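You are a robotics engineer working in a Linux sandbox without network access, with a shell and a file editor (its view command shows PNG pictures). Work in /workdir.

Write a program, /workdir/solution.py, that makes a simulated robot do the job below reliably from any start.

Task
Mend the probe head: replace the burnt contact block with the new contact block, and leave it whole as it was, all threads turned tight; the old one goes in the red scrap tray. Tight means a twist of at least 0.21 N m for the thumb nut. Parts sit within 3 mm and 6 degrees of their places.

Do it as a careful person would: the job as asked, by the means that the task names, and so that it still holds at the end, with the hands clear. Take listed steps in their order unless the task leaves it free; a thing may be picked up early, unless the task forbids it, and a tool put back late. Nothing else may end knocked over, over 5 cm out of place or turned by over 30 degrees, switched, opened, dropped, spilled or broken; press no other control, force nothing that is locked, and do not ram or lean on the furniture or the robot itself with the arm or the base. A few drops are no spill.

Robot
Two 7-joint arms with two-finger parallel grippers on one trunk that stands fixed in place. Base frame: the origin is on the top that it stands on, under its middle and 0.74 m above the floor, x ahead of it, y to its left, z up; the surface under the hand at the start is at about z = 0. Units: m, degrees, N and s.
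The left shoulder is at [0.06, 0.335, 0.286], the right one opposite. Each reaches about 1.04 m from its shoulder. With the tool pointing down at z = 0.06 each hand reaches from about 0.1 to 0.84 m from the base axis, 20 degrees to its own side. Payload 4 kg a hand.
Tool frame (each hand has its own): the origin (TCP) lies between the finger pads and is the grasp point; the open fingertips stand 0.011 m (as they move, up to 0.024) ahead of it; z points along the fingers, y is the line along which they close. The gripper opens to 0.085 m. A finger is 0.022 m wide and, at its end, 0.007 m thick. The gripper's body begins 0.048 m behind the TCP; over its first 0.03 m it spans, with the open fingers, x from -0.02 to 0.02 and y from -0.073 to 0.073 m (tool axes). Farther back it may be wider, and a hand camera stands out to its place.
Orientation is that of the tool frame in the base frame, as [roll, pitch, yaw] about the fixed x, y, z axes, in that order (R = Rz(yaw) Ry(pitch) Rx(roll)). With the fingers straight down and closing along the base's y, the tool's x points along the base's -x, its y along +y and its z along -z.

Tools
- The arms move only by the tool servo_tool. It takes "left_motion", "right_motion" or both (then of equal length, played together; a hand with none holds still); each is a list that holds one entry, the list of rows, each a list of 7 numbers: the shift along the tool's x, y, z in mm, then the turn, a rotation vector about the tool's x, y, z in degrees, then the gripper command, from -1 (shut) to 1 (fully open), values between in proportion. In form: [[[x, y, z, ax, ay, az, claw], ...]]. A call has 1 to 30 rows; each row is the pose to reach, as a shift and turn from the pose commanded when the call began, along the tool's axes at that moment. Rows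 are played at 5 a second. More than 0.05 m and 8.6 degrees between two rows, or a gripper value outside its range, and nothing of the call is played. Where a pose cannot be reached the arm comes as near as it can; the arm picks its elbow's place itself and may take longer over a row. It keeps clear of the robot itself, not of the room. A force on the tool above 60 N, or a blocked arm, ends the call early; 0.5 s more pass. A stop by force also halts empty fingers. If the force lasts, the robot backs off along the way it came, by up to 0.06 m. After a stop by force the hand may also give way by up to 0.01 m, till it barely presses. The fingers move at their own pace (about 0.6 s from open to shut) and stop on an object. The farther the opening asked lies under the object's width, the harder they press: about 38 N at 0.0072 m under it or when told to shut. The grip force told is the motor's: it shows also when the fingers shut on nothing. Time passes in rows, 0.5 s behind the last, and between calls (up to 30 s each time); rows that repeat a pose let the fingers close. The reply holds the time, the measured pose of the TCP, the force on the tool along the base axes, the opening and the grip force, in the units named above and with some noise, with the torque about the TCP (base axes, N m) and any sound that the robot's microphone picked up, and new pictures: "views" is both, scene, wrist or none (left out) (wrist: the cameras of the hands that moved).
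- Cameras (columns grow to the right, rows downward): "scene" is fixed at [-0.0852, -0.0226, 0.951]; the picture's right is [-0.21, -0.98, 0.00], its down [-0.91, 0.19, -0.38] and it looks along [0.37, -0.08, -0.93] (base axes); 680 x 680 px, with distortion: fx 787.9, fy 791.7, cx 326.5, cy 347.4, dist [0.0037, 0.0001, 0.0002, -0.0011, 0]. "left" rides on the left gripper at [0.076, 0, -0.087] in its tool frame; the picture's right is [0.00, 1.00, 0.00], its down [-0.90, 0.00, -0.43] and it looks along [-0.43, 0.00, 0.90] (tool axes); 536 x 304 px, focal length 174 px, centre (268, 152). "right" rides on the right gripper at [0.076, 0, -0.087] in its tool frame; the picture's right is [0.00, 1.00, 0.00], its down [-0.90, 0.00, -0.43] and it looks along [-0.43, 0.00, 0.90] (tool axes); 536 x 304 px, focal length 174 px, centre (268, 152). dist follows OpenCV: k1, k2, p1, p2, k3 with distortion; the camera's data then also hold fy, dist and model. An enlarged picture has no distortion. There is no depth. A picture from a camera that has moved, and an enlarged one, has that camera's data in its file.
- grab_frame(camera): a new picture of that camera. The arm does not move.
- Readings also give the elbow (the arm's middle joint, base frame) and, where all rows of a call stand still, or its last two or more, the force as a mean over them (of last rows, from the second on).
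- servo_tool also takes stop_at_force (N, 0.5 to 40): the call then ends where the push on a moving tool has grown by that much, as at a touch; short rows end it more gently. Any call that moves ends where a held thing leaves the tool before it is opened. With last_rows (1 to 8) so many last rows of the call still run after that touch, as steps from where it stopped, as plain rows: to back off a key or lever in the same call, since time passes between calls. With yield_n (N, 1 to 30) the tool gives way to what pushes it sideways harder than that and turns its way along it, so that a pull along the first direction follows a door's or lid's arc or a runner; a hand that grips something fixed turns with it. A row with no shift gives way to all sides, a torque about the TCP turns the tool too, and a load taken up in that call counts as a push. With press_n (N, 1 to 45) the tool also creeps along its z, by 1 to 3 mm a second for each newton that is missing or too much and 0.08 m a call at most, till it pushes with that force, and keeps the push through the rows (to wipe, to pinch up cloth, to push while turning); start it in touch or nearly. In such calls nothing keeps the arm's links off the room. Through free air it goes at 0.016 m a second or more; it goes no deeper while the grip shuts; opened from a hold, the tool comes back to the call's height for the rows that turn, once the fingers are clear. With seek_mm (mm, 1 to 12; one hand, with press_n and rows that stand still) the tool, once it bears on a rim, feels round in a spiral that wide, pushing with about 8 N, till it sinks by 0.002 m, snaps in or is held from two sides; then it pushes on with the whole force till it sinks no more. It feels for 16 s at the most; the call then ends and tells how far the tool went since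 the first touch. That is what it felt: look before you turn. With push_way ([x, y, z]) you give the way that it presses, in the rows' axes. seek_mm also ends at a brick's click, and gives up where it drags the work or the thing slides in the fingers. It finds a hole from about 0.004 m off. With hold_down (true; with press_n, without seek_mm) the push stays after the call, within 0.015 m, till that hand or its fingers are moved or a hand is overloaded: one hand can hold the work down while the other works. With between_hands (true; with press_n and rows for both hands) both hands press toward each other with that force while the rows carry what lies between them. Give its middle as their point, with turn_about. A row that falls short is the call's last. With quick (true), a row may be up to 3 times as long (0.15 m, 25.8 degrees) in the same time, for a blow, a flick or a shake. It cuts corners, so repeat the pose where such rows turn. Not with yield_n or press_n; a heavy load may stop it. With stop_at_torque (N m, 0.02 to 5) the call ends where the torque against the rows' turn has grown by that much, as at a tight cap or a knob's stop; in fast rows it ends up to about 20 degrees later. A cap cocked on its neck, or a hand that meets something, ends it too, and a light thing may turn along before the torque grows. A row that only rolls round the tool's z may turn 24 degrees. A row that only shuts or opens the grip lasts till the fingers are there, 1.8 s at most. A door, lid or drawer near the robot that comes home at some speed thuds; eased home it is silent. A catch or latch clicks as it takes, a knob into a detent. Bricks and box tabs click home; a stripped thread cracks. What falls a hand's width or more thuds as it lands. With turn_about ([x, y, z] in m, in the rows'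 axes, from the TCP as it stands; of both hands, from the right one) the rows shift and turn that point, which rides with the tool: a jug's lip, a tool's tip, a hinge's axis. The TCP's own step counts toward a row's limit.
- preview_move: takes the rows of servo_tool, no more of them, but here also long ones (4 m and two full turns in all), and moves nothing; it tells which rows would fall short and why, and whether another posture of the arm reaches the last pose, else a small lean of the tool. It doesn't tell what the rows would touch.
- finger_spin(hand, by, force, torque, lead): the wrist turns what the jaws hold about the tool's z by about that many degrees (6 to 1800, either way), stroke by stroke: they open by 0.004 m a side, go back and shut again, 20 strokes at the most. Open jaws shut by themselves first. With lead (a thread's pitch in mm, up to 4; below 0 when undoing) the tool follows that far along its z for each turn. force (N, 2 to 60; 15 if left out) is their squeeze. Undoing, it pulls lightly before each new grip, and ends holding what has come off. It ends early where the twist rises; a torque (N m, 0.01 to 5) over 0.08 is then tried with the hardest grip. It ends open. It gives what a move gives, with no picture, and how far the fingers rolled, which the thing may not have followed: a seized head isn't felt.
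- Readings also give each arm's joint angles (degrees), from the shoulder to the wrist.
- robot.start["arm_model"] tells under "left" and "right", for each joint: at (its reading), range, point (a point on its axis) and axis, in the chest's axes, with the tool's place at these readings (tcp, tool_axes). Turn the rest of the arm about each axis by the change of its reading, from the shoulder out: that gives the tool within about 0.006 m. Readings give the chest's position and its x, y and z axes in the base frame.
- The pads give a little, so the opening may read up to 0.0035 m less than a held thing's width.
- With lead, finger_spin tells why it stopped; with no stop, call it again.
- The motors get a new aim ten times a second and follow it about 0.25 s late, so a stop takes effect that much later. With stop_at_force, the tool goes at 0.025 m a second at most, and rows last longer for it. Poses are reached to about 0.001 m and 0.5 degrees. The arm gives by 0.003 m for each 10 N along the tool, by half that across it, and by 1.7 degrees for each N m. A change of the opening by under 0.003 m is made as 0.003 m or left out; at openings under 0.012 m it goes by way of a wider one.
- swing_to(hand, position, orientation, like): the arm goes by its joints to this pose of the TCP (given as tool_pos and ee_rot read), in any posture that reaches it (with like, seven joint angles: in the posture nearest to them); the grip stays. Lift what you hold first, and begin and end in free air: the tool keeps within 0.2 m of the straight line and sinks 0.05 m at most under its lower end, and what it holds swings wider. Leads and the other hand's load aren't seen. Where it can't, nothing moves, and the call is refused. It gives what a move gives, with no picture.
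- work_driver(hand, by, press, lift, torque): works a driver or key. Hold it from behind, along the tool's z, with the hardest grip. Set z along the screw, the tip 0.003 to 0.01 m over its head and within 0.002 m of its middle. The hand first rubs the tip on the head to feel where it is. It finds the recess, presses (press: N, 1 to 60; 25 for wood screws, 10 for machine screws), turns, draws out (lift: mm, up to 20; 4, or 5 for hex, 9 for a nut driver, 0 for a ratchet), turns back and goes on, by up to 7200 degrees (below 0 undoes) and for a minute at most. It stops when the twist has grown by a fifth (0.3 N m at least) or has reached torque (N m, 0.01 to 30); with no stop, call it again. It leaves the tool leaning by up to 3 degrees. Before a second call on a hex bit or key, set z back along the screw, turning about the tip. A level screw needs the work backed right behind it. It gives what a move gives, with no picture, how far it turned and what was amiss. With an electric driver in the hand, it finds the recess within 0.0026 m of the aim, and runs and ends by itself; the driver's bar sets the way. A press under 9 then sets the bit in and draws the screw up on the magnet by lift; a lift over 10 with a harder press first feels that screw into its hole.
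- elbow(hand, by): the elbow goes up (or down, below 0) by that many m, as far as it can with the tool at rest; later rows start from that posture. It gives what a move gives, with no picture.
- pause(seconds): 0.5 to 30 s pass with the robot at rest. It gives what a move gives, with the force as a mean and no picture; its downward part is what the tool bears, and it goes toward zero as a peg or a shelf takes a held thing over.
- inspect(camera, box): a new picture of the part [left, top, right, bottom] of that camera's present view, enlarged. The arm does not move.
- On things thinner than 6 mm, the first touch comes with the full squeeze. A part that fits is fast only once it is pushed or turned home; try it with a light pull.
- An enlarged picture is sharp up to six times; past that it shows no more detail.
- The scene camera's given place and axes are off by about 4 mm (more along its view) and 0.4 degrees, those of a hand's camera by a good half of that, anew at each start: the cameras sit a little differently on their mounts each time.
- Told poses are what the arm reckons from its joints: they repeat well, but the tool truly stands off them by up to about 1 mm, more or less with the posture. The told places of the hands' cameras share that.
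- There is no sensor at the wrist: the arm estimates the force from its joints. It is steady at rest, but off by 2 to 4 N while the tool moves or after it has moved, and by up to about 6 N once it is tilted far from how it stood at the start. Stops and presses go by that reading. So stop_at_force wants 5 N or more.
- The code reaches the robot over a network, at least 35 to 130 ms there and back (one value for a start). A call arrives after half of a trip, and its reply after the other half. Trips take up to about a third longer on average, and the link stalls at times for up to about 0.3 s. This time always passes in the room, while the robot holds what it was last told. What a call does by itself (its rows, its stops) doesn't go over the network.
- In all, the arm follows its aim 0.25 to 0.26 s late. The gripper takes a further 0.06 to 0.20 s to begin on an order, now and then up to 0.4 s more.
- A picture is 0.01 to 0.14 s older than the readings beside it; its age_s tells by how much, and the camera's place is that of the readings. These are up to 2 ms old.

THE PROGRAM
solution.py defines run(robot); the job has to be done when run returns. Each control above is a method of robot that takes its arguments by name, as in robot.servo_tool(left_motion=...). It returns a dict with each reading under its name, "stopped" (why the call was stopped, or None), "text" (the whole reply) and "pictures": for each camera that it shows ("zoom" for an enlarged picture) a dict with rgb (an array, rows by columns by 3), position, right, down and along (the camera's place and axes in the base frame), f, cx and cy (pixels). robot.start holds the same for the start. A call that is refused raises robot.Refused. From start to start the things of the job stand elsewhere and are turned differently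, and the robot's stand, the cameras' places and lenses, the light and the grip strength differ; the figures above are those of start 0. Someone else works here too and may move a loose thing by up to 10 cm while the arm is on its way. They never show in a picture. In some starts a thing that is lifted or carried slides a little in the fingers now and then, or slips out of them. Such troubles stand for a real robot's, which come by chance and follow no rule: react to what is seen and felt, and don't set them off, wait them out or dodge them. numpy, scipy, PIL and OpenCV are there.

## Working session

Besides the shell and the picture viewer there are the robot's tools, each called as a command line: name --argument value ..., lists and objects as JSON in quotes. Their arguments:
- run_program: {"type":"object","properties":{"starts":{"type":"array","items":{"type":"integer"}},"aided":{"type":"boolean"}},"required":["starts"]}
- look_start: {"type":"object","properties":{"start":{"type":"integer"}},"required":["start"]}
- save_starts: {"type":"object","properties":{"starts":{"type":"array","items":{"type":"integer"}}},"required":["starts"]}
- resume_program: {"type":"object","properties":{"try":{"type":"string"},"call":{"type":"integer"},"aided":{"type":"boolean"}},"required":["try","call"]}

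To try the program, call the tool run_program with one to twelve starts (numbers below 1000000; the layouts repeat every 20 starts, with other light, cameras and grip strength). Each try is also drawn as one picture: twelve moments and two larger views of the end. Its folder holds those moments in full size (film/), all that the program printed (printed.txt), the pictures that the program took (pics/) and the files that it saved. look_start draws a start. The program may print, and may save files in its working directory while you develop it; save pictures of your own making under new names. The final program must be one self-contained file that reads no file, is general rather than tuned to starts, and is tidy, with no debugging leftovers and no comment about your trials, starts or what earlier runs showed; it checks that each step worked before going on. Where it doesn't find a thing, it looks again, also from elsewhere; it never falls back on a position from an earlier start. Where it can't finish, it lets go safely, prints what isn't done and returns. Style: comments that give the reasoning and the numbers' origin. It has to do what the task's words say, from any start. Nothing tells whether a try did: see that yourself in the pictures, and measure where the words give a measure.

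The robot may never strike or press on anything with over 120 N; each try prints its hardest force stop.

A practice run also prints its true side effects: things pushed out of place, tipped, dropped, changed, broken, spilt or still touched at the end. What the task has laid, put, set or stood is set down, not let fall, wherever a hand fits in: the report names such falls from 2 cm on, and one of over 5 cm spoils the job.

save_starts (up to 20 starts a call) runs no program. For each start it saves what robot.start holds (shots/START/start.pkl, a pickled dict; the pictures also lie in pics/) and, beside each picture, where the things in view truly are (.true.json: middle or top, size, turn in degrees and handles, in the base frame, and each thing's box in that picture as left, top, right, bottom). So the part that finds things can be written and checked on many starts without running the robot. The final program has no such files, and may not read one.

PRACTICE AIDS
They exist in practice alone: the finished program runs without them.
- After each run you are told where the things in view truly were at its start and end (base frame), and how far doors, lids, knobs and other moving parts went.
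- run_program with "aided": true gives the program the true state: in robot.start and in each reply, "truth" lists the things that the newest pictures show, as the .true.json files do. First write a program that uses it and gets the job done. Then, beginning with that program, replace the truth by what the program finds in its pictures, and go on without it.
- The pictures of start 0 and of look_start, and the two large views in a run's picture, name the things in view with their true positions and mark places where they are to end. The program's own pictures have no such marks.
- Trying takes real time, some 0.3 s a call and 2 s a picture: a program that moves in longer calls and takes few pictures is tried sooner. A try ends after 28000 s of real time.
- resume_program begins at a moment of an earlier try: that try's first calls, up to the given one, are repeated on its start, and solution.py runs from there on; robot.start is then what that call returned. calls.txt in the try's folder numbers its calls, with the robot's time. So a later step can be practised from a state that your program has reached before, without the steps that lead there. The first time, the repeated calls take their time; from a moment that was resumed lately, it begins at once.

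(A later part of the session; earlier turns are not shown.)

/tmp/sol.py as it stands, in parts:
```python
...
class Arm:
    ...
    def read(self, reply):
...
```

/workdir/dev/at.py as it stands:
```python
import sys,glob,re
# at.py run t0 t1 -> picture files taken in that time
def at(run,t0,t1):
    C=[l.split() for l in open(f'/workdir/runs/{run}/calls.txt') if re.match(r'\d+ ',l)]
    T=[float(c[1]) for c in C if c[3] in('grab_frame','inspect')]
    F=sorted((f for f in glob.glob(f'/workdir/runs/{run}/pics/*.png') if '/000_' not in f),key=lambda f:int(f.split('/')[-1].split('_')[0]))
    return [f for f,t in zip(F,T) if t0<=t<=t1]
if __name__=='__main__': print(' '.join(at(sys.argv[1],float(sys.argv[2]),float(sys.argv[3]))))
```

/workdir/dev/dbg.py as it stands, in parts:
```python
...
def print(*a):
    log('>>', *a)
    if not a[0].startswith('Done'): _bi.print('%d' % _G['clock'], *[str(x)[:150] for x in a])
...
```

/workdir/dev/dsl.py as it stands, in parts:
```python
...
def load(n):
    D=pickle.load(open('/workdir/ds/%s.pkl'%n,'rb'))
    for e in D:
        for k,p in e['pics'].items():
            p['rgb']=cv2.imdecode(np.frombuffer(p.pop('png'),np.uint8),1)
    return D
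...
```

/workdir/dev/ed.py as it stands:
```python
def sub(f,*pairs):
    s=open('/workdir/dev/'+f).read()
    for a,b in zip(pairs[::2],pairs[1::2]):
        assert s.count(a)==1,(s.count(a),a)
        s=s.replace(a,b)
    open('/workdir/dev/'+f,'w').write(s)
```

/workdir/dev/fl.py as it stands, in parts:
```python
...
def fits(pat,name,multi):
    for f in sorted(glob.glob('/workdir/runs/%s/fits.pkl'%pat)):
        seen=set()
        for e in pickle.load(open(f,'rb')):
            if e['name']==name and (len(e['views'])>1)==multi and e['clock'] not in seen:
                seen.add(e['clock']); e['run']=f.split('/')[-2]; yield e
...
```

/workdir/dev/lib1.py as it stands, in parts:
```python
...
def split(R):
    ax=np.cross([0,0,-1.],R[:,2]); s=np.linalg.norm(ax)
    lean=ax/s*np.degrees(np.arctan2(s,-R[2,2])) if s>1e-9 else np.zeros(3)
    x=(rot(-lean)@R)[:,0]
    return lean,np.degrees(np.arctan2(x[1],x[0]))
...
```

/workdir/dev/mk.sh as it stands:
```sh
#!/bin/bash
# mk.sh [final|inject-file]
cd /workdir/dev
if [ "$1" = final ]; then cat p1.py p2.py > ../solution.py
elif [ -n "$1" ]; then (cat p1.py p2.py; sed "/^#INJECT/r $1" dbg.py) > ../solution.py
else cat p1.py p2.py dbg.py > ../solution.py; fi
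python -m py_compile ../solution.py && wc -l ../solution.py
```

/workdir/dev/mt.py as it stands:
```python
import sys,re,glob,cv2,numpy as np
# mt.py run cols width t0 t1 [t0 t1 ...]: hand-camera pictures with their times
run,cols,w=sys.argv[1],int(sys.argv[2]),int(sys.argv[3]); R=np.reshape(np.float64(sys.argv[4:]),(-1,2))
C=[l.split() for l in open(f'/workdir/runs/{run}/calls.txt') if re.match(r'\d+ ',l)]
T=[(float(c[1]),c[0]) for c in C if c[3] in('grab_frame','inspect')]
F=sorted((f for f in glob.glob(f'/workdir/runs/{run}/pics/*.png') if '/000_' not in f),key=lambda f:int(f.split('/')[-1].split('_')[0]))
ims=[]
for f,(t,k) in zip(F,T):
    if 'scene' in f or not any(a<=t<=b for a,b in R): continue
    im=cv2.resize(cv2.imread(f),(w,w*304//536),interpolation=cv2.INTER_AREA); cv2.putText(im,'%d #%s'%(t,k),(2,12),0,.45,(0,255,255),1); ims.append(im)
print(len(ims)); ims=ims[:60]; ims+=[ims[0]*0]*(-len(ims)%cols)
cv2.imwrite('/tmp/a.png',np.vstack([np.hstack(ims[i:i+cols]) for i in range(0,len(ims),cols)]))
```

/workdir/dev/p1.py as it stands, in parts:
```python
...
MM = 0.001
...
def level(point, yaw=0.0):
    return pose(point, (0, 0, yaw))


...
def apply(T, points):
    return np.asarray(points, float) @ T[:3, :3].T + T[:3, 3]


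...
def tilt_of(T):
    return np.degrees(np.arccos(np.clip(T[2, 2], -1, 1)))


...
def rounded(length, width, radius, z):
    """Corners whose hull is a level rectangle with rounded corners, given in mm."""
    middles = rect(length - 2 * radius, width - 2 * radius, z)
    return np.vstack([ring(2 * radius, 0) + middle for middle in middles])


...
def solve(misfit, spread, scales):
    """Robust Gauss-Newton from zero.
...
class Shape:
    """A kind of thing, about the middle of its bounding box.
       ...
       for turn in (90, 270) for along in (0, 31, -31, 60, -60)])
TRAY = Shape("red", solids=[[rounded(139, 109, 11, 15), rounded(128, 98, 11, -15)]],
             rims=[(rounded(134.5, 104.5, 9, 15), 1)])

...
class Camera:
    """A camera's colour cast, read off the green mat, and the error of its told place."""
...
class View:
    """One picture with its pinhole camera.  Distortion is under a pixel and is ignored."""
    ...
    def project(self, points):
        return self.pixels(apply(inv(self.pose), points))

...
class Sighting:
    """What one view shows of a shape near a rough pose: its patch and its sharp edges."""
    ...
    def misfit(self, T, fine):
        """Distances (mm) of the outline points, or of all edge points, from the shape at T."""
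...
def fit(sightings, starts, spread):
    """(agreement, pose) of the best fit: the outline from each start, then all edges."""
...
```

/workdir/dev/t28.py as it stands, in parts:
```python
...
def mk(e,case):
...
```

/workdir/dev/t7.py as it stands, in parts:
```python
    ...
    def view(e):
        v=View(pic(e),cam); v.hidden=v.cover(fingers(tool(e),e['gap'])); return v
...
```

View /tmp/a.png

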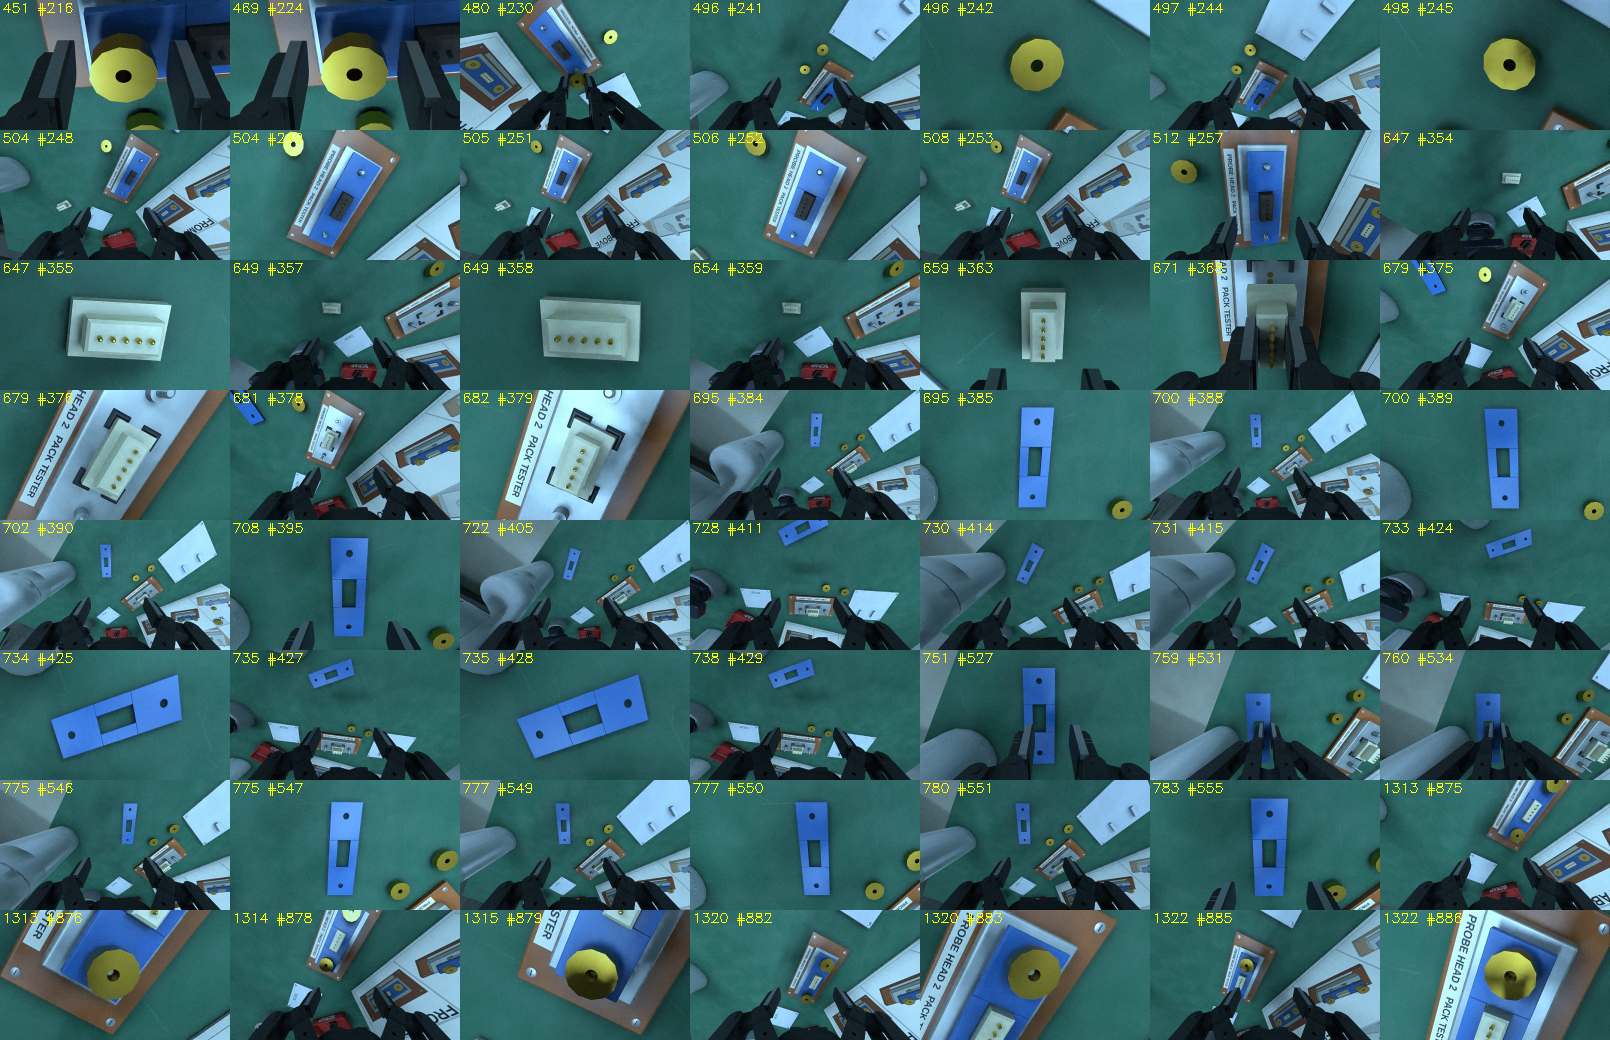

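```bash
cd /workdir/dev && python mt.py 046_start211 7 230 511 545; cp /tmp/a.png /tmp/b.png; grep -n swing ../runs/046_start707/calls.txt | tr '\n' ' '; python mt.py 046_start707 7 230 845 1010; python -c "
import cv2,numpy as np
cv2.imwrite('/tmp/a.png',np.vstack([cv2.imread('/tmp/b.png'),cv2.imread('/tmp/a.png')]))"; awk '$2>850 && $2<1000' ../runs/046_start707/calls.txt | awk '{printf "%d:%s ", $2,substr($4,1,2)}'
```

```text
8
519:519 979.5 s swing_to 21
851:se 851:gr 851:in 855:gr 856:pr 857:se 858:se 858:in 862:se 864:se 866:se 867:se 868:se 870:se 870:pr 871:se 872:gr 872:in 874:se 874:gr 874:in 877:gr 878:pr 879:se 882:se 887:el 887:in 891:se 892:se 895:se 895:gr 895:gr 896:pr 897:se 900:se 901:se 905:se 906:se 907:se 909:se 911:se 912:se 915:se 917:se 919:se 919:se 920:gr 920:gr 920:pr 922:se 924:el 925:se 932:se 933:se 936:se 939:se 940:se 942:se 943:se 943:pr 945:se 947:el 950:se 956:se 956:gr 956:in 958:se 961:el 964:se 979:sw 982:se 983:gr 983:in 987:gr 987:pr 989:se 993:se 993:in 997:se 998:se 
```

View /tmp/a.png

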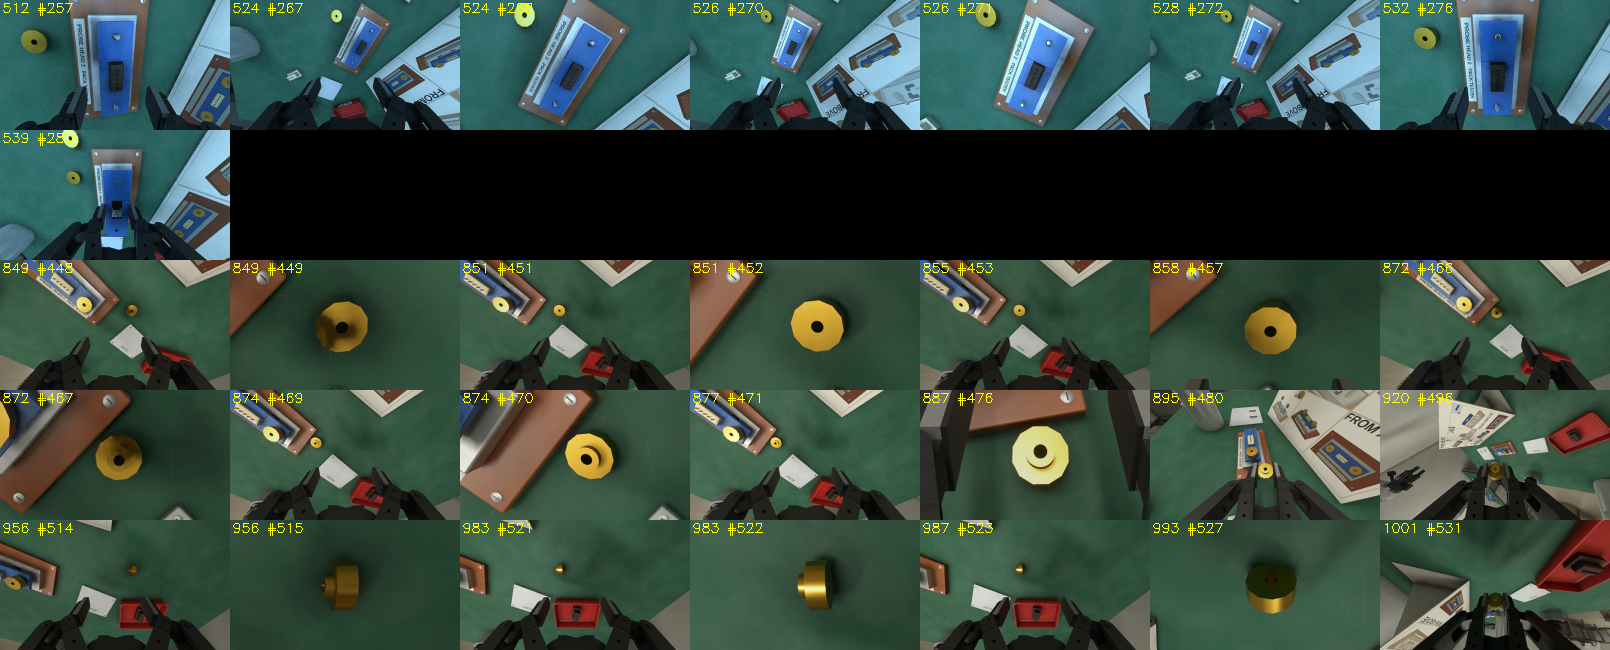

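run_program --starts '[1000,1002,1003,1004,1006,1010,1012,1014,1015,1017,1018,1031]'

```text
start 1000: the program ran to its end; ended at 1189 s after 731 calls; force stops 0; side effects: none; picture: runs/047_start1000/film.png
truly, at the start (base frame, m): new contact block middle [0.157, -0.273, 0.017], turned -51.0 degrees; clamp plate middle [0.29, 0.033, 0.039], turned -101.0 degrees; thumb nut middle [0.299, 0.081, 0.05], turned -101.0 degrees; thumb nut middle [0.281, -0.014, 0.05], turned -101.0 degrees; burnt contact block middle [0.29, 0.033, 0.04], turned -101.0 degrees; red scrap tray top [0.341, -0.28, 0.004], turned -93.0 degrees; leaflet middle [0.596, -0.071, 0.133], turned -99.0 degrees; red scrap tray middle [0.341, -0.28, 0.015], turned -93.0 degrees
truly, at the end (base frame, m): new contact block middle [0.29, 0.034, 0.04], turned -101.0 degrees; clamp plate middle [0.29, 0.034, 0.039], turned -101.0 degrees; thumb nut middle [0.299, 0.081, 0.05], turned 96.0 degrees; thumb nut middle [0.281, -0.014, 0.05], turned -128.0 degrees; burnt contact block middle [0.342, -0.28, 0.021], turned -65.0 degrees; red scrap tray top [0.341, -0.28, 0.004], turned -93.0 degrees; red scrap tray middle [0.341, -0.28, 0.015], turned -93.0 degrees; leaflet middle [0.596, -0.071, 0.133], turned -99.0 degrees
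Done: find the probe head
Done: find the new block
Done: take off the first thumb nut
Done: take off the second thumb nut
Done: take off the clamp plate
Done: put the burnt block in the tray
Done: fit the new block
Done: fit the clamp plate
  stopped in row 18 (left hand): the held thing left the tool; the commanded pose is now the measured one
Done: screw on the first thumb nut
Done: screw on the second thumb nut
Done: turn both nuts tight
Done: check the result

start 1002: the program ran to its end; ended at 1267 s after 707 calls; force stops 0; side effects: none; picture: runs/047_start1002/film.png
truly, at the start (base frame, m): new contact block middle [0.138, 0.087, 0.017], turned 125.0 degrees; clamp plate middle [0.277, 0.143, 0.039], turned -75.0 degrees; thumb nut middle [0.265, 0.19, 0.05], turned -75.0 degrees; thumb nut middle [0.289, 0.097, 0.05], turned -75.0 degrees; burnt contact block middle [0.277, 0.143, 0.04], turned -75.0 degrees; red scrap tray top [0.464, -0.121, 0.004], turned -69.0 degrees; red scrap tray middle [0.464, -0.121, 0.015], turned -69.0 degrees; leaflet middle [0.486, 0.229, 0.133], turned -86.0 degrees
truly, at the end (base frame, m): new contact block middle [0.277, 0.143, 0.04], turned 105.0 degrees; clamp plate middle [0.276, 0.143, 0.039], turned -76.0 degrees; thumb nut middle [0.265, 0.19, 0.05], turned -163.0 degrees; thumb nut middle [0.289, 0.097, 0.05], turned -154.0 degrees; burnt contact block middle [0.464, -0.121, 0.021], turned -152.0 degrees; red scrap tray top [0.464, -0.121, 0.004], turned -69.0 degrees; red scrap tray middle [0.464, -0.121, 0.015], turned -69.0 degrees; leaflet middle [0.486, 0.229, 0.133], turned -86.0 degrees
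Done: find the probe head
Done: find the new block
Done: take off the first thumb nut
Done: take off the second thumb nut
Done: take off the clamp plate
Done: put the burnt block in the tray
Done: fit the new block
Done: fit the clamp plate
Done: screw on the first thumb nut
Done: screw on the second thumb nut
Done: turn both nuts tight
Done: check the result

start 1003: the program ran to its end; ended at 1186 s after 706 calls; force stops 0; side effects: none; picture: runs/047_start1003/film.png
truly, at the start (base frame, m): new contact block middle [0.224, 0.091, 0.017], turned -147.0 degrees; clamp plate middle [0.359, 0.133, 0.039], turned -97.0 degrees; thumb nut middle [0.365, 0.181, 0.05], turned -97.0 degrees; thumb nut middle [0.353, 0.085, 0.05], turned -97.0 degrees; burnt contact block middle [0.359, 0.133, 0.04], turned -97.0 degrees; red scrap tray top [0.435, -0.176, 0.004], turned -120.0 degrees; leaflet middle [0.588, 0.197, 0.133], turned -88.0 degrees; red scrap tray middle [0.435, -0.176, 0.015], turned -120.0 degrees
truly, at the end (base frame, m): new contact block middle [0.359, 0.133, 0.04], turned -97.0 degrees; clamp plate middle [0.358, 0.133, 0.039], turned -97.0 degrees; thumb nut middle [0.365, 0.181, 0.05], turned 142.0 degrees; thumb nut middle [0.353, 0.085, 0.05], turned 170.0 degrees; burnt contact block middle [0.436, -0.175, 0.021], turned -157.0 degrees; red scrap tray top [0.435, -0.176, 0.004], turned -120.0 degrees; red scrap tray middle [0.435, -0.176, 0.015], turned -120.0 degrees
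Done: find the probe head
Done: find the new block
Done: take off the first thumb nut
Done: take off the second thumb nut
Done: take off the clamp plate
Done: put the burnt block in the tray
Done: fit the new block
Done: fit the clamp plate
Done: screw on the first thumb nut
Done: screw on the second thumb nut
Done: turn both nuts tight
Done: check the result

start 1004: the program ran to its end; ended at 1165 s after 674 calls; force stops 0; side effects: none; picture: runs/047_start1004/film.png
truly, at the start (base frame, m): new contact block middle [0.094, 0.092, 0.017], turned 156.0 degrees; clamp plate middle [0.343, 0.18, 0.039], turned -102.0 degrees; thumb nut middle [0.353, 0.227, 0.05], turned -102.0 degrees; thumb nut middle [0.333, 0.133, 0.05], turned -102.0 degrees; burnt contact block middle [0.343, 0.18, 0.04], turned -102.0 degrees; red scrap tray top [0.453, -0.142, 0.004], turned -97.0 degrees; leaflet middle [0.584, 0.18, 0.133], turned -82.0 degrees; red scrap tray middle [0.453, -0.142, 0.015], turned -97.0 degrees
truly, at the end (base frame, m): new contact block middle [0.343, 0.18, 0.04], turned -102.0 degrees; clamp plate middle [0.342, 0.181, 0.039], turned -102.0 degrees; thumb nut middle [0.353, 0.227, 0.05], turned -79.0 degrees; thumb nut middle [0.333, 0.133, 0.05], turned -141.0 degrees; burnt contact block middle [0.454, -0.141, 0.021], turned -153.0 degrees; red scrap tray top [0.453, -0.142, 0.004], turned -97.0 degrees; red scrap tray middle [0.453, -0.142, 0.015], turned -97.0 degrees; leaflet middle [0.584, 0.18, 0.133], turned -82.0 degrees
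Done: find the probe head
Done: find the new block
Done: take off the first thumb nut
Done: take off the second thumb nut
Done: take off the clamp plate
Done: put the burnt block in the tray
  the new block has been moved
Done: fit the new block
Done: fit the clamp plate
Done: screw on the first thumb nut
Done: screw on the second thumb nut
Done: turn both nuts tight
Done: check the result

start 1006: the program ran to its end; ended at 1483 s after 889 calls; force stops 0; side effects: none; picture: runs/047_start1006/film.png
truly, at the start (base frame, m): new contact block middle [0.26, -0.115, 0.023], turned -73.0 degrees; clamp plate middle [0.28, 0.146, 0.039], turned -87.0 degrees; thumb nut middle [0.278, 0.194, 0.05], turned -87.0 degrees; thumb nut middle [0.283, 0.098, 0.05], turned -87.0 degrees; burnt contact block middle [0.28, 0.146, 0.04], turned -87.0 degrees; red scrap tray top [0.492, -0.157, 0.004], turned -69.0 degrees; leaflet middle [0.465, 0.227, 0.133], turned -93.0 degrees; red scrap tray middle [0.492, -0.157, 0.015], turned -69.0 degrees
truly, at the end (base frame, m): new contact block middle [0.28, 0.146, 0.04], turned -87.0 degrees; clamp plate middle [0.279, 0.146, 0.039], turned -87.0 degrees; thumb nut middle [0.278, 0.194, 0.05], turned 114.0 degrees; thumb nut middle [0.283, 0.098, 0.05], turned 30.0 degrees; burnt contact block middle [0.492, -0.157, 0.021], turned 22.0 degrees; red scrap tray top [0.492, -0.157, 0.004], turned -69.0 degrees; red scrap tray middle [0.492, -0.157, 0.015], turned -69.0 degrees; leaflet middle [0.465, 0.227, 0.133], turned -93.0 degrees
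Done: find the probe head
Done: find the new block
Done: take off the first thumb nut
Done: take off the second thumb nut
  stopped in row 5 (right hand): the held thing left the tool; the commanded pose is now the measured one
Done: take off the clamp plate
  stopped in row 10 (right hand): the held thing left the tool; the commanded pose is now the measured one
  stopped in row 5 (right hand): the held thing left the tool; the commanded pose is now the measured one
  the burnt block has slipped
Done: put the burnt block in the tray
  stopped in row 12 (right hand): the held thing left the tool; the commanded pose is now the measured one
  the new block has been moved
  the right arm keeps its posture: it found no way there; nothing moved
Done: fit the new block
Done: fit the clamp plate
Done: screw on the first thumb nut
Done: screw on the second thumb nut
Done: turn both nuts tight
Done: check the result

start 1010: the program ran to its end; ended at 1203 s after 706 calls; force stops 0; side effects: none; picture: runs/047_start1010/film.png
truly, at the start (base frame, m): new contact block middle [0.435, 0.235, 0.017], turned -145.0 degrees; clamp plate middle [0.308, 0.187, 0.039], turned -89.0 degrees; thumb nut middle [0.307, 0.235, 0.05], turned -89.0 degrees; thumb nut middle [0.309, 0.139, 0.05], turned -89.0 degrees; burnt contact block middle [0.308, 0.187, 0.04], turned -89.0 degrees; red scrap tray top [0.525, -0.1, 0.004], turned -111.0 degrees; leaflet middle [0.606, 0.301, 0.133], turned -87.0 degrees; red scrap tray middle [0.525, -0.1, 0.015], turned -111.0 degrees
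truly, at the end (base frame, m): new contact block middle [0.308, 0.187, 0.04], turned -89.0 degrees; clamp plate middle [0.307, 0.188, 0.039], turned -89.0 degrees; thumb nut middle [0.307, 0.235, 0.05], turned 150.0 degrees; thumb nut middle [0.309, 0.139, 0.05], turned -155.0 degrees; burnt contact block middle [0.525, -0.099, 0.021], turned -153.0 degrees; red scrap tray top [0.525, -0.1, 0.004], turned -111.0 degrees; red scrap tray middle [0.525, -0.1, 0.015], turned -111.0 degrees
Done: find the probe head
Done: find the new block
Done: take off the first thumb nut
Done: take off the second thumb nut
Done: take off the clamp plate
Done: put the burnt block in the tray
Done: fit the new block
Done: fit the clamp plate
Done: screw on the first thumb nut
Done: screw on the second thumb nut
Done: turn both nuts tight
Done: check the result

start 1012: the program ran to its end; ended at 1146 s after 638 calls; force stops 0; side effects: none; picture: runs/047_start1012/film.png
truly, at the start (base frame, m): new contact block middle [0.335, 0.021, 0.017], turned 173.0 degrees; clamp plate middle [0.199, 0.031, 0.039], turned -99.0 degrees; thumb nut middle [0.207, 0.078, 0.05], turned -99.0 degrees; thumb nut middle [0.192, -0.017, 0.05], turned -99.0 degrees; burnt contact block middle [0.199, 0.031, 0.04], turned -99.0 degrees; red scrap tray top [0.324, -0.268, 0.004], turned -96.0 degrees; leaflet middle [0.53, 0.06, 0.133], turned -100.0 degrees; red scrap tray middle [0.324, -0.268, 0.015], turned -96.0 degrees
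truly, at the end (base frame, m): new contact block middle [0.199, 0.031, 0.04], turned -99.0 degrees; clamp plate middle [0.199, 0.031, 0.039], turned -99.0 degrees; thumb nut middle [0.207, 0.078, 0.05], turned 109.0 degrees; thumb nut middle [0.192, -0.017, 0.05], turned -24.0 degrees; burnt contact block middle [0.323, -0.268, 0.021], turned -166.0 degrees; red scrap tray top [0.324, -0.268, 0.004], turned -96.0 degrees; red scrap tray middle [0.324, -0.268, 0.015], turned -96.0 degrees; leaflet middle [0.53, 0.06, 0.133], turned -100.0 degrees
Done: find the probe head
Done: find the new block
Done: take off the first thumb nut
Done: take off the second thumb nut
Done: take off the clamp plate
Done: put the burnt block in the tray
Done: fit the new block
Done: fit the clamp plate
Done: screw on the first thumb nut
Done: screw on the second thumb nut
Done: turn both nuts tight
Done: check the result

start 1014: the program ran to its end; ended at 1173 s after 640 calls; force stops 0; side effects: none; picture: runs/047_start1014/film.png
truly, at the start (base frame, m): new contact block middle [0.141, 0.212, 0.017], turned -57.0 degrees; clamp plate middle [0.288, 0.178, 0.039], turned -86.0 degrees; thumb nut middle [0.285, 0.225, 0.05], turned -86.0 degrees; thumb nut middle [0.291, 0.13, 0.05], turned -86.0 degrees; burnt contact block middle [0.288, 0.178, 0.04], turned -86.0 degrees; red scrap tray top [0.455, -0.157, 0.004], turned -85.0 degrees; red scrap tray middle [0.455, -0.157, 0.015], turned -85.0 degrees; leaflet middle [0.554, 0.29, 0.133], turned -76.0 degrees
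truly, at the end (base frame, m): new contact block middle [0.287, 0.178, 0.04], turned 94.0 degrees; clamp plate middle [0.287, 0.178, 0.039], turned -87.0 degrees; thumb nut middle [0.285, 0.226, 0.05], turned 152.0 degrees; thumb nut middle [0.291, 0.13, 0.05], turned -145.0 degrees; burnt contact block middle [0.454, -0.157, 0.021], turned -156.0 degrees; red scrap tray top [0.455, -0.157, 0.004], turned -85.0 degrees; red scrap tray middle [0.455, -0.157, 0.015], turned -85.0 degrees
Done: find the probe head
Done: find the new block
Done: take off the first thumb nut
Done: take off the second thumb nut
Done: take off the clamp plate
Done: put the burnt block in the tray
Done: fit the new block
Done: fit the clamp plate
Done: screw on the first thumb nut
Done: screw on the second thumb nut
Done: turn both nuts tight
Done: check the result

start 1015: the program ran to its end; ended at 1226 s after 691 calls; force stops 0; side effects: none; picture: runs/047_start1015/film.png
truly, at the start (base frame, m): new contact block middle [0.117, 0.043, 0.017], turned -114.0 degrees; clamp plate middle [0.252, 0.147, 0.039], turned -76.0 degrees; thumb nut middle [0.241, 0.193, 0.05], turned -76.0 degrees; thumb nut middle [0.264, 0.1, 0.05], turned -76.0 degrees; burnt contact block middle [0.252, 0.147, 0.04], turned -76.0 degrees; red scrap tray top [0.476, -0.149, 0.004], turned -82.0 degrees; leaflet middle [0.447, 0.326, 0.133], turned -87.0 degrees; red scrap tray middle [0.476, -0.149, 0.015], turned -82.0 degrees
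truly, at the end (base frame, m): new contact block middle [0.253, 0.147, 0.04], turned -76.0 degrees; clamp plate middle [0.253, 0.147, 0.039], turned -76.0 degrees; thumb nut middle [0.241, 0.193, 0.05], turned 16.0 degrees; thumb nut middle [0.264, 0.1, 0.05], turned 149.0 degrees; burnt contact block middle [0.475, -0.149, 0.021], turned -156.0 degrees; red scrap tray top [0.476, -0.149, 0.004], turned -82.0 degrees; red scrap tray middle [0.476, -0.149, 0.015], turned -82.0 degrees; leaflet middle [0.447, 0.326, 0.133], turned -87.0 degrees
Done: find the probe head
Done: find the new block
Done: take off the first thumb nut
Done: take off the second thumb nut
Done: take off the clamp plate
Done: put the burnt block in the tray
Done: fit the new block
Done: fit the clamp plate
  the jaws missed the first thumb nut
Done: screw on the first thumb nut
Done: screw on the second thumb nut
Done: turn both nuts tight
Done: check the result

start 1017: the program ran to its end; ended at 1165 s after 653 calls; force stops 0; side effects: none; picture: runs/047_start1017/film.png
truly, at the start (base frame, m): new contact block middle [0.57, -0.108, 0.023], turned 28.0 degrees; clamp plate middle [0.365, -0.051, 0.039], turned -11.0 degrees; thumb nut middle [0.318, -0.042, 0.05], turned -11.0 degrees; thumb nut middle [0.412, -0.06, 0.05], turned -11.0 degrees; burnt contact block middle [0.365, -0.051, 0.04], turned -11.0 degrees; leaflet middle [0.371, 0.169, 0.133], turned -27.0 degrees
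truly, at the end (base frame, m): new contact block middle [0.365, -0.051, 0.04], turned -11.0 degrees; clamp plate middle [0.364, -0.051, 0.039], turned -11.0 degrees; thumb nut middle [0.318, -0.042, 0.05], turned -108.0 degrees; thumb nut middle [0.412, -0.06, 0.05], turned -66.0 degrees; burnt contact block middle [0.698, 0.054, 0.021], turned -24.0 degrees; red scrap tray top [0.705, 0.064, 0.004], turned -40.0 degrees; red scrap tray middle [0.705, 0.064, 0.015], turned -40.0 degrees; leaflet middle [0.371, 0.169, 0.133], turned -27.0 degrees
Done: find the probe head
Done: find the new block
Done: take off the first thumb nut
Done: take off the second thumb nut
Done: take off the clamp plate
Done: put the burnt block in the tray
Done: fit the new block
Done: fit the clamp plate
Done: screw on the first thumb nut
Done: screw on the second thumb nut
Done: turn both nuts tight
Done: check the result

start 1018: the program ran to its end; ended at 1189 s after 649 calls; force stops 0; side effects: none; picture: runs/047_start1018/film.png
truly, at the start (base frame, m): new contact block middle [0.142, 0.182, 0.017], turned -51.0 degrees; clamp plate middle [0.275, 0.148, 0.039], turned -98.0 degrees; thumb nut middle [0.282, 0.196, 0.05], turned -98.0 degrees; thumb nut middle [0.268, 0.101, 0.05], turned -98.0 degrees; burnt contact block middle [0.275, 0.148, 0.04], turned -98.0 degrees; red scrap tray top [0.443, -0.168, 0.004], turned -94.0 degrees; red scrap tray middle [0.443, -0.168, 0.015], turned -94.0 degrees; leaflet middle [0.571, 0.222, 0.133], turned -108.0 degrees
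truly, at the end (base frame, m): new contact block middle [0.275, 0.148, 0.04], turned -98.0 degrees; clamp plate middle [0.274, 0.148, 0.039], turned -98.0 degrees; thumb nut middle [0.282, 0.196, 0.05], turned -74.0 degrees; thumb nut middle [0.268, 0.101, 0.05], turned -154.0 degrees; burnt contact block middle [0.443, -0.168, 0.021], turned -157.0 degrees; red scrap tray top [0.443, -0.168, 0.004], turned -94.0 degrees; red scrap tray middle [0.443, -0.168, 0.015], turned -94.0 degrees
Done: find the probe head
Done: find the new block
Done: take off the first thumb nut
Done: take off the second thumb nut
Done: take off the clamp plate
Done: put the burnt block in the tray
Done: fit the new block
  stopped in row 4 (right hand): the held thing left the tool; the commanded pose is now the measured one
Done: fit the clamp plate
Done: screw on the first thumb nut
Done: screw on the second thumb nut
Done: turn both nuts tight
Done: check the result

start 1031: the program ran to its end; ended at 1246 s after 754 calls; force stops 0; side effects: none; picture: runs/047_start1031/film.png
truly, at the start (base frame, m): new contact block middle [0.107, 0.159, 0.017], turned 172.0 degrees; clamp plate middle [0.362, 0.124, 0.039], turned -150.0 degrees; thumb nut middle [0.404, 0.148, 0.05], turned -150.0 degrees; thumb nut middle [0.321, 0.1, 0.05], turned -150.0 degrees; burnt contact block middle [0.362, 0.124, 0.04], turned -150.0 degrees; leaflet middle [0.545, -0.056, 0.133], turned -165.0 degrees; red scrap tray middle [0.172, -0.13, 0.015], turned 171.0 degrees
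truly, at the end (base frame, m): clamp plate middle [0.362, 0.123, 0.039], turned -150.0 degrees; thumb nut middle [0.404, 0.148, 0.05], turned 153.0 degrees; thumb nut middle [0.321, 0.1, 0.05], turned 98.0 degrees; burnt contact block middle [0.172, -0.131, 0.021], turned -118.0 degrees; red scrap tray top [0.172, -0.13, 0.004], turned 171.0 degrees; red scrap tray middle [0.172, -0.13, 0.015], turned 171.0 degrees; leaflet middle [0.545, -0.056, 0.133], turned -165.0 degrees
Done: find the probe head
Done: find the new block
Done: take off the first thumb nut
Done: take off the second thumb nut
Done: take off the clamp plate
  the tray does not stay in its place
Done: put the burnt block in the tray
Done: fit the new block
Done: fit the clamp plate
Done: screw on the first thumb nut
Done: screw on the second thumb nut
Done: turn both nuts tight
Done: check the result
```

```bash
cd /workdir/dev && python mt.py 047_start1031 6 265 520 612 1222 1232; cmp ../solution.py ../runs/047_start1031/solution.py && echo same
```

```text
44
same
```

View /tmp/a.png

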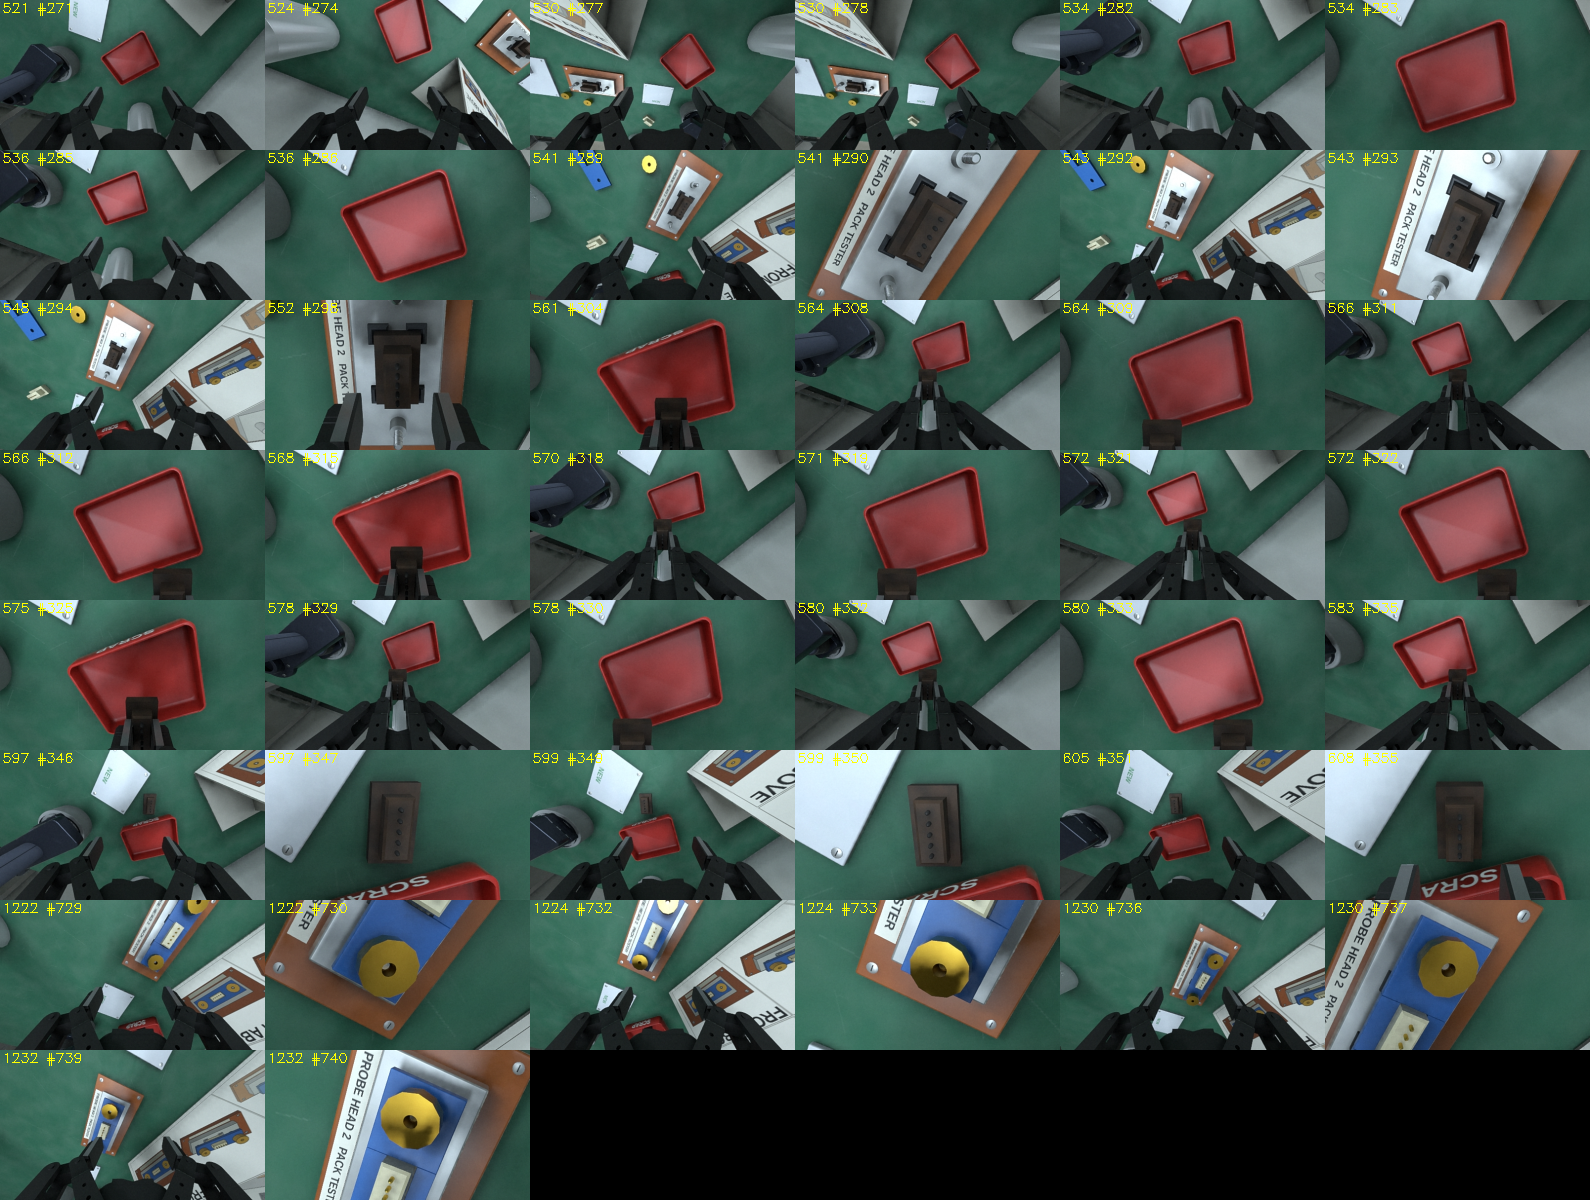

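```bash
cd /workdir/dev && cat p1.py p2.py > /tmp/sol.py && cat > t35.py <<'E'
import sys; sys.path.insert(0,'/tmp')
from sol import *; import json,types
from at import at
np.set_printoptions(precision=1,suppress=True,linewidth=200)
def pic(f):
    d=json.load(open(f[:-4]+'.json')); d['rgb']=cv2.imread(f)[...,::-1].copy(); return d
run='047_start1031'; cam=Camera(types.SimpleNamespace(start={'pictures':{'right':pic(f'/workdir/runs/{run}/pics/000_right.png')}}),'right')
true=level((.172,-.13,.015),171)
S=[Sighting(View(pic(f),cam),TRAY,true,.025) for f in at(run,533,537) if 'zoom' in f]
for lean in(.001,10):
    q,T=fit(S,[true],(10,10,10,lean,lean,20)); print(q,T[:3,3]/MM,tilt_of(T))
    if lean<1: T0=T
ims=[]
for f in at(run,560,562)+at(run,568,569)+at(run,612,640):
    if 'zoom' not in f or len(ims)>2: continue
    s=Sighting(View(pic(f),cam),TRAY,T0,.025); r=s.misfit(T0,False); print(f[-12:],np.percentile(r,[5,25,50,75,85,90,95,100]))
    im=s.view.rgb.copy(); cv2.polylines(im,[cv2.convexHull(np.int32(s.view.project(apply(T0,TRAY.corners))))],True,(0,255,255))
    for p,x in zip(s.outline,r): cv2.circle(im,tuple(np.int32(p)),2,(255,255,0) if x<4 else (255,0,255),-1)
    ims.append(cv2.resize(im,(536,304)))
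cv2.imwrite('/tmp/a.png',np.hstack(ims)[...,::-1])
E
python t35.py
```

```text
0.7577867255676771 [ 172.6 -129.8   11.4] 2.4148365394514667e-06
0.7577605969625276 [ 172.7 -129.8   11.4] 0.2929247886922848
344_zoom.png [-32.1  -0.1   0.2   1.5   2.7   4.1   4.9   5.3]
355_zoom.png [-33.6  -0.1   0.2   1.    2.4   3.9   5.    5.7]
402_zoom.png [-30.8  -0.2   0.1   1.8   2.9   4.1   4.8   5.5]
```

View /tmp/a.png

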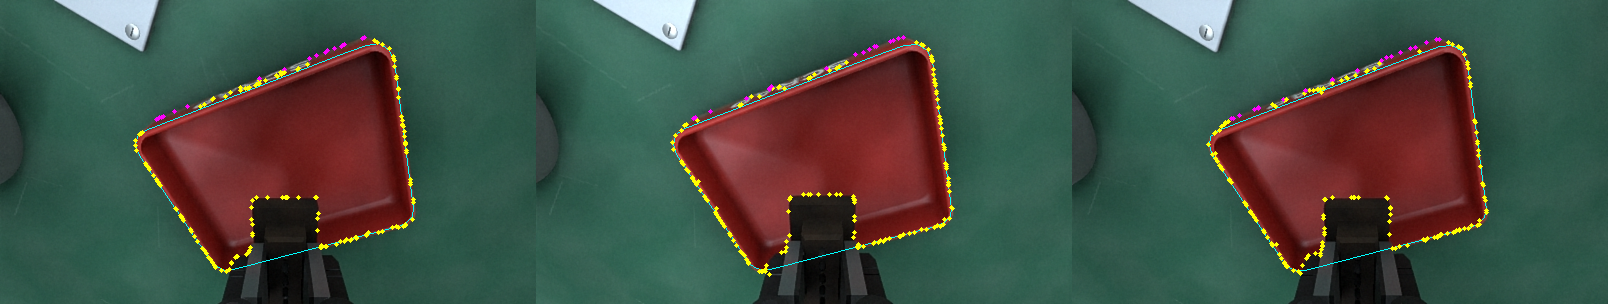

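```bash
cd /workdir/dev && cat > t36.py <<'E'
exec(open('t35.py').read().split("run='047")[0])
from scipy.optimize import least_squares
for run,true,tt in(('047_start1031',level((.172,-.13,.015),171),[(533,537),(560,562),(568,569)]),):
    cam=Camera(types.SimpleNamespace(start={'pictures':{'right':pic(f'/workdir/runs/{run}/pics/000_right.png')}}),'right')
    S=[Sighting(View(pic(f),cam),TRAY,true,.025) for t in tt for f in at(run,*t) if 'zoom' in f]
    def r(x):
        sh=Shape('red',[[rounded(138+x[4],108+x[5],11+x[7],15),rounded(138+x[4]+x[6],108+x[5]+x[6],11+x[7],-15)]])
        for s in S: s.shape=sh
        return np.hstack([s.misfit(true@level(x[:3]*MM,x[3]),False) for s in S])
    x=solve(r,(10,10,10,5,10,10,20,5),(3,1,.4)); print(x,np.median(abs(r(x))))
E
python t36.py; grep -h -A12 '"red scrap tray"' ../shots/600/pics/000_scene.true.json | tr -d ' \n' | cut -c1-400
```

```text
[-0.7 -0.5 -2.5  0.4  0.2  0.2 -1.9 -2.4] 0.21499444812224378
{"time_s":0.0,"things":[{"name":"newcontactblock","centre":[0.157,-0.273,0.017],"size":[0.048,0.028,0.033],"yaw":-51.0,"tilt":0,"foot_top_z":[0.0,0.033],"box":[418,400,459,435]},{"name":"clampplate","centre":[0.29,0.033,0.039],"size":[0.128,0.04,0.006],"yaw":-101.0,"tilt":0,"foot_top_z":[0.036,0.042],"box":[199,246,293,305]},{"name":"thumbnut","centre":[0.299,0.081,0.05],"size":[0.028,0.028,0.016]
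```

```bash
cd /workdir/dev && python - <<'E'
from ed import sub
sub('p1.py','''solids=[[rounded(139, 109, 11, 15), rounded(128, 98, 11, -15)]],
             rims=[(rounded(134.5, 104.5, 9, 15), 1)])''','''solids=[[rounded(137, 107, 9, 15), rounded(135, 105, 9, -15)]],
             rims=[(rounded(132.5, 102.5, 7, 15), 1)])''')
E
cat p1.py p2.py > /tmp/sol.py; python t35.py; cat > t37.py <<'E'
from t28 import *
A=[]
for f in sorted(glob.glob('/workdir/runs/*/fits.pkl')):
    for e in pickle.load(open(f,'rb')):
        if e['name']=='red scrap tray' and e['q']>.5 and 'cast' in e:
            q,T=fit(mk(e,None),[e['T']],(10,10,10,.001,.001,20)); A.append((e['q'],q,e['T'][2,3]/MM,T[2,3]/MM))
print(len(A),np.percentile(A,[0,10,50,90,100],axis=0))
E
python t37.py
```

```text
0.6911766609627041 [ 172.9 -129.1   14.2] 3.7215130446689415e-06
0.7163179126863048 [ 173.  -129.3   14. ] 1.2540041127368833
344_zoom.png [-32.2  -2.4  -0.4   0.2   0.3   0.5   0.6   1.6]
355_zoom.png [-33.6  -1.3  -0.2   0.3   0.4   0.6   1.1   2.4]
402_zoom.png [-30.9  -2.4  -0.5   0.1   0.4   0.8   1.2   1.7]
138 [[ 0.6   0.61 12.32 16.91]
 [ 0.64  0.64 12.79 17.59]
 [ 0.71  0.67 14.87 18.09]
 [ 0.77  0.7  15.45 18.86]
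 [ 0.8   0.73 16.76 19.82]]
```

```bash
cd /workdir/dev && cp p1_v5.py p1.py && python - <<'E'
from ed import sub
sub('p1.py','rounded(128, 98, 11, -15)','rounded(137, 107, 11, -15)')
E
cat p1.py p2.py > /tmp/sol.py; python t35.py; python t37.py; diff p1.py p1_v5.py; diff p2.py p2_v5.py; awk 'length>100' p1.py p2.py; ./mk.sh final; grep -n -i -E "trial|debug|truth|open\(|earlier run|start [0-9]" ../solution.py; python -m pyflakes ../solution.py 2>&1 | head -3
```

```text
0.7577867255676771 [ 172.6 -129.8   11.4] 2.4148365394514667e-06
0.7577605969625276 [ 172.7 -129.8   11.4] 0.2929247886922848
344_zoom.png [-32.1  -3.3  -0.    0.2   0.5   0.7   1.    1.6]
355_zoom.png [-33.6  -1.6   0.1   0.3   0.4   0.8   1.1   3.1]
402_zoom.png [-30.8  -2.9  -0.1   0.1   0.4   0.7   1.    2.1]
138 [[ 0.6   0.67 12.32 14.08]
 [ 0.64  0.69 12.79 14.5 ]
 [ 0.71  0.74 14.87 15.08]
 [ 0.77  0.78 15.45 15.58]
 [ 0.8   0.8  16.76 16.03]]
212c212
< TRAY = Shape("red", solids=[[rounded(139, 109, 11, 15), rounded(137, 107, 11, -15)]],
---
> TRAY = Shape("red", solids=[[rounded(139, 109, 11, 15), rounded(128, 98, 11, -15)]],
1482 ../solution.py
python3.13: No module named pyflakes
```

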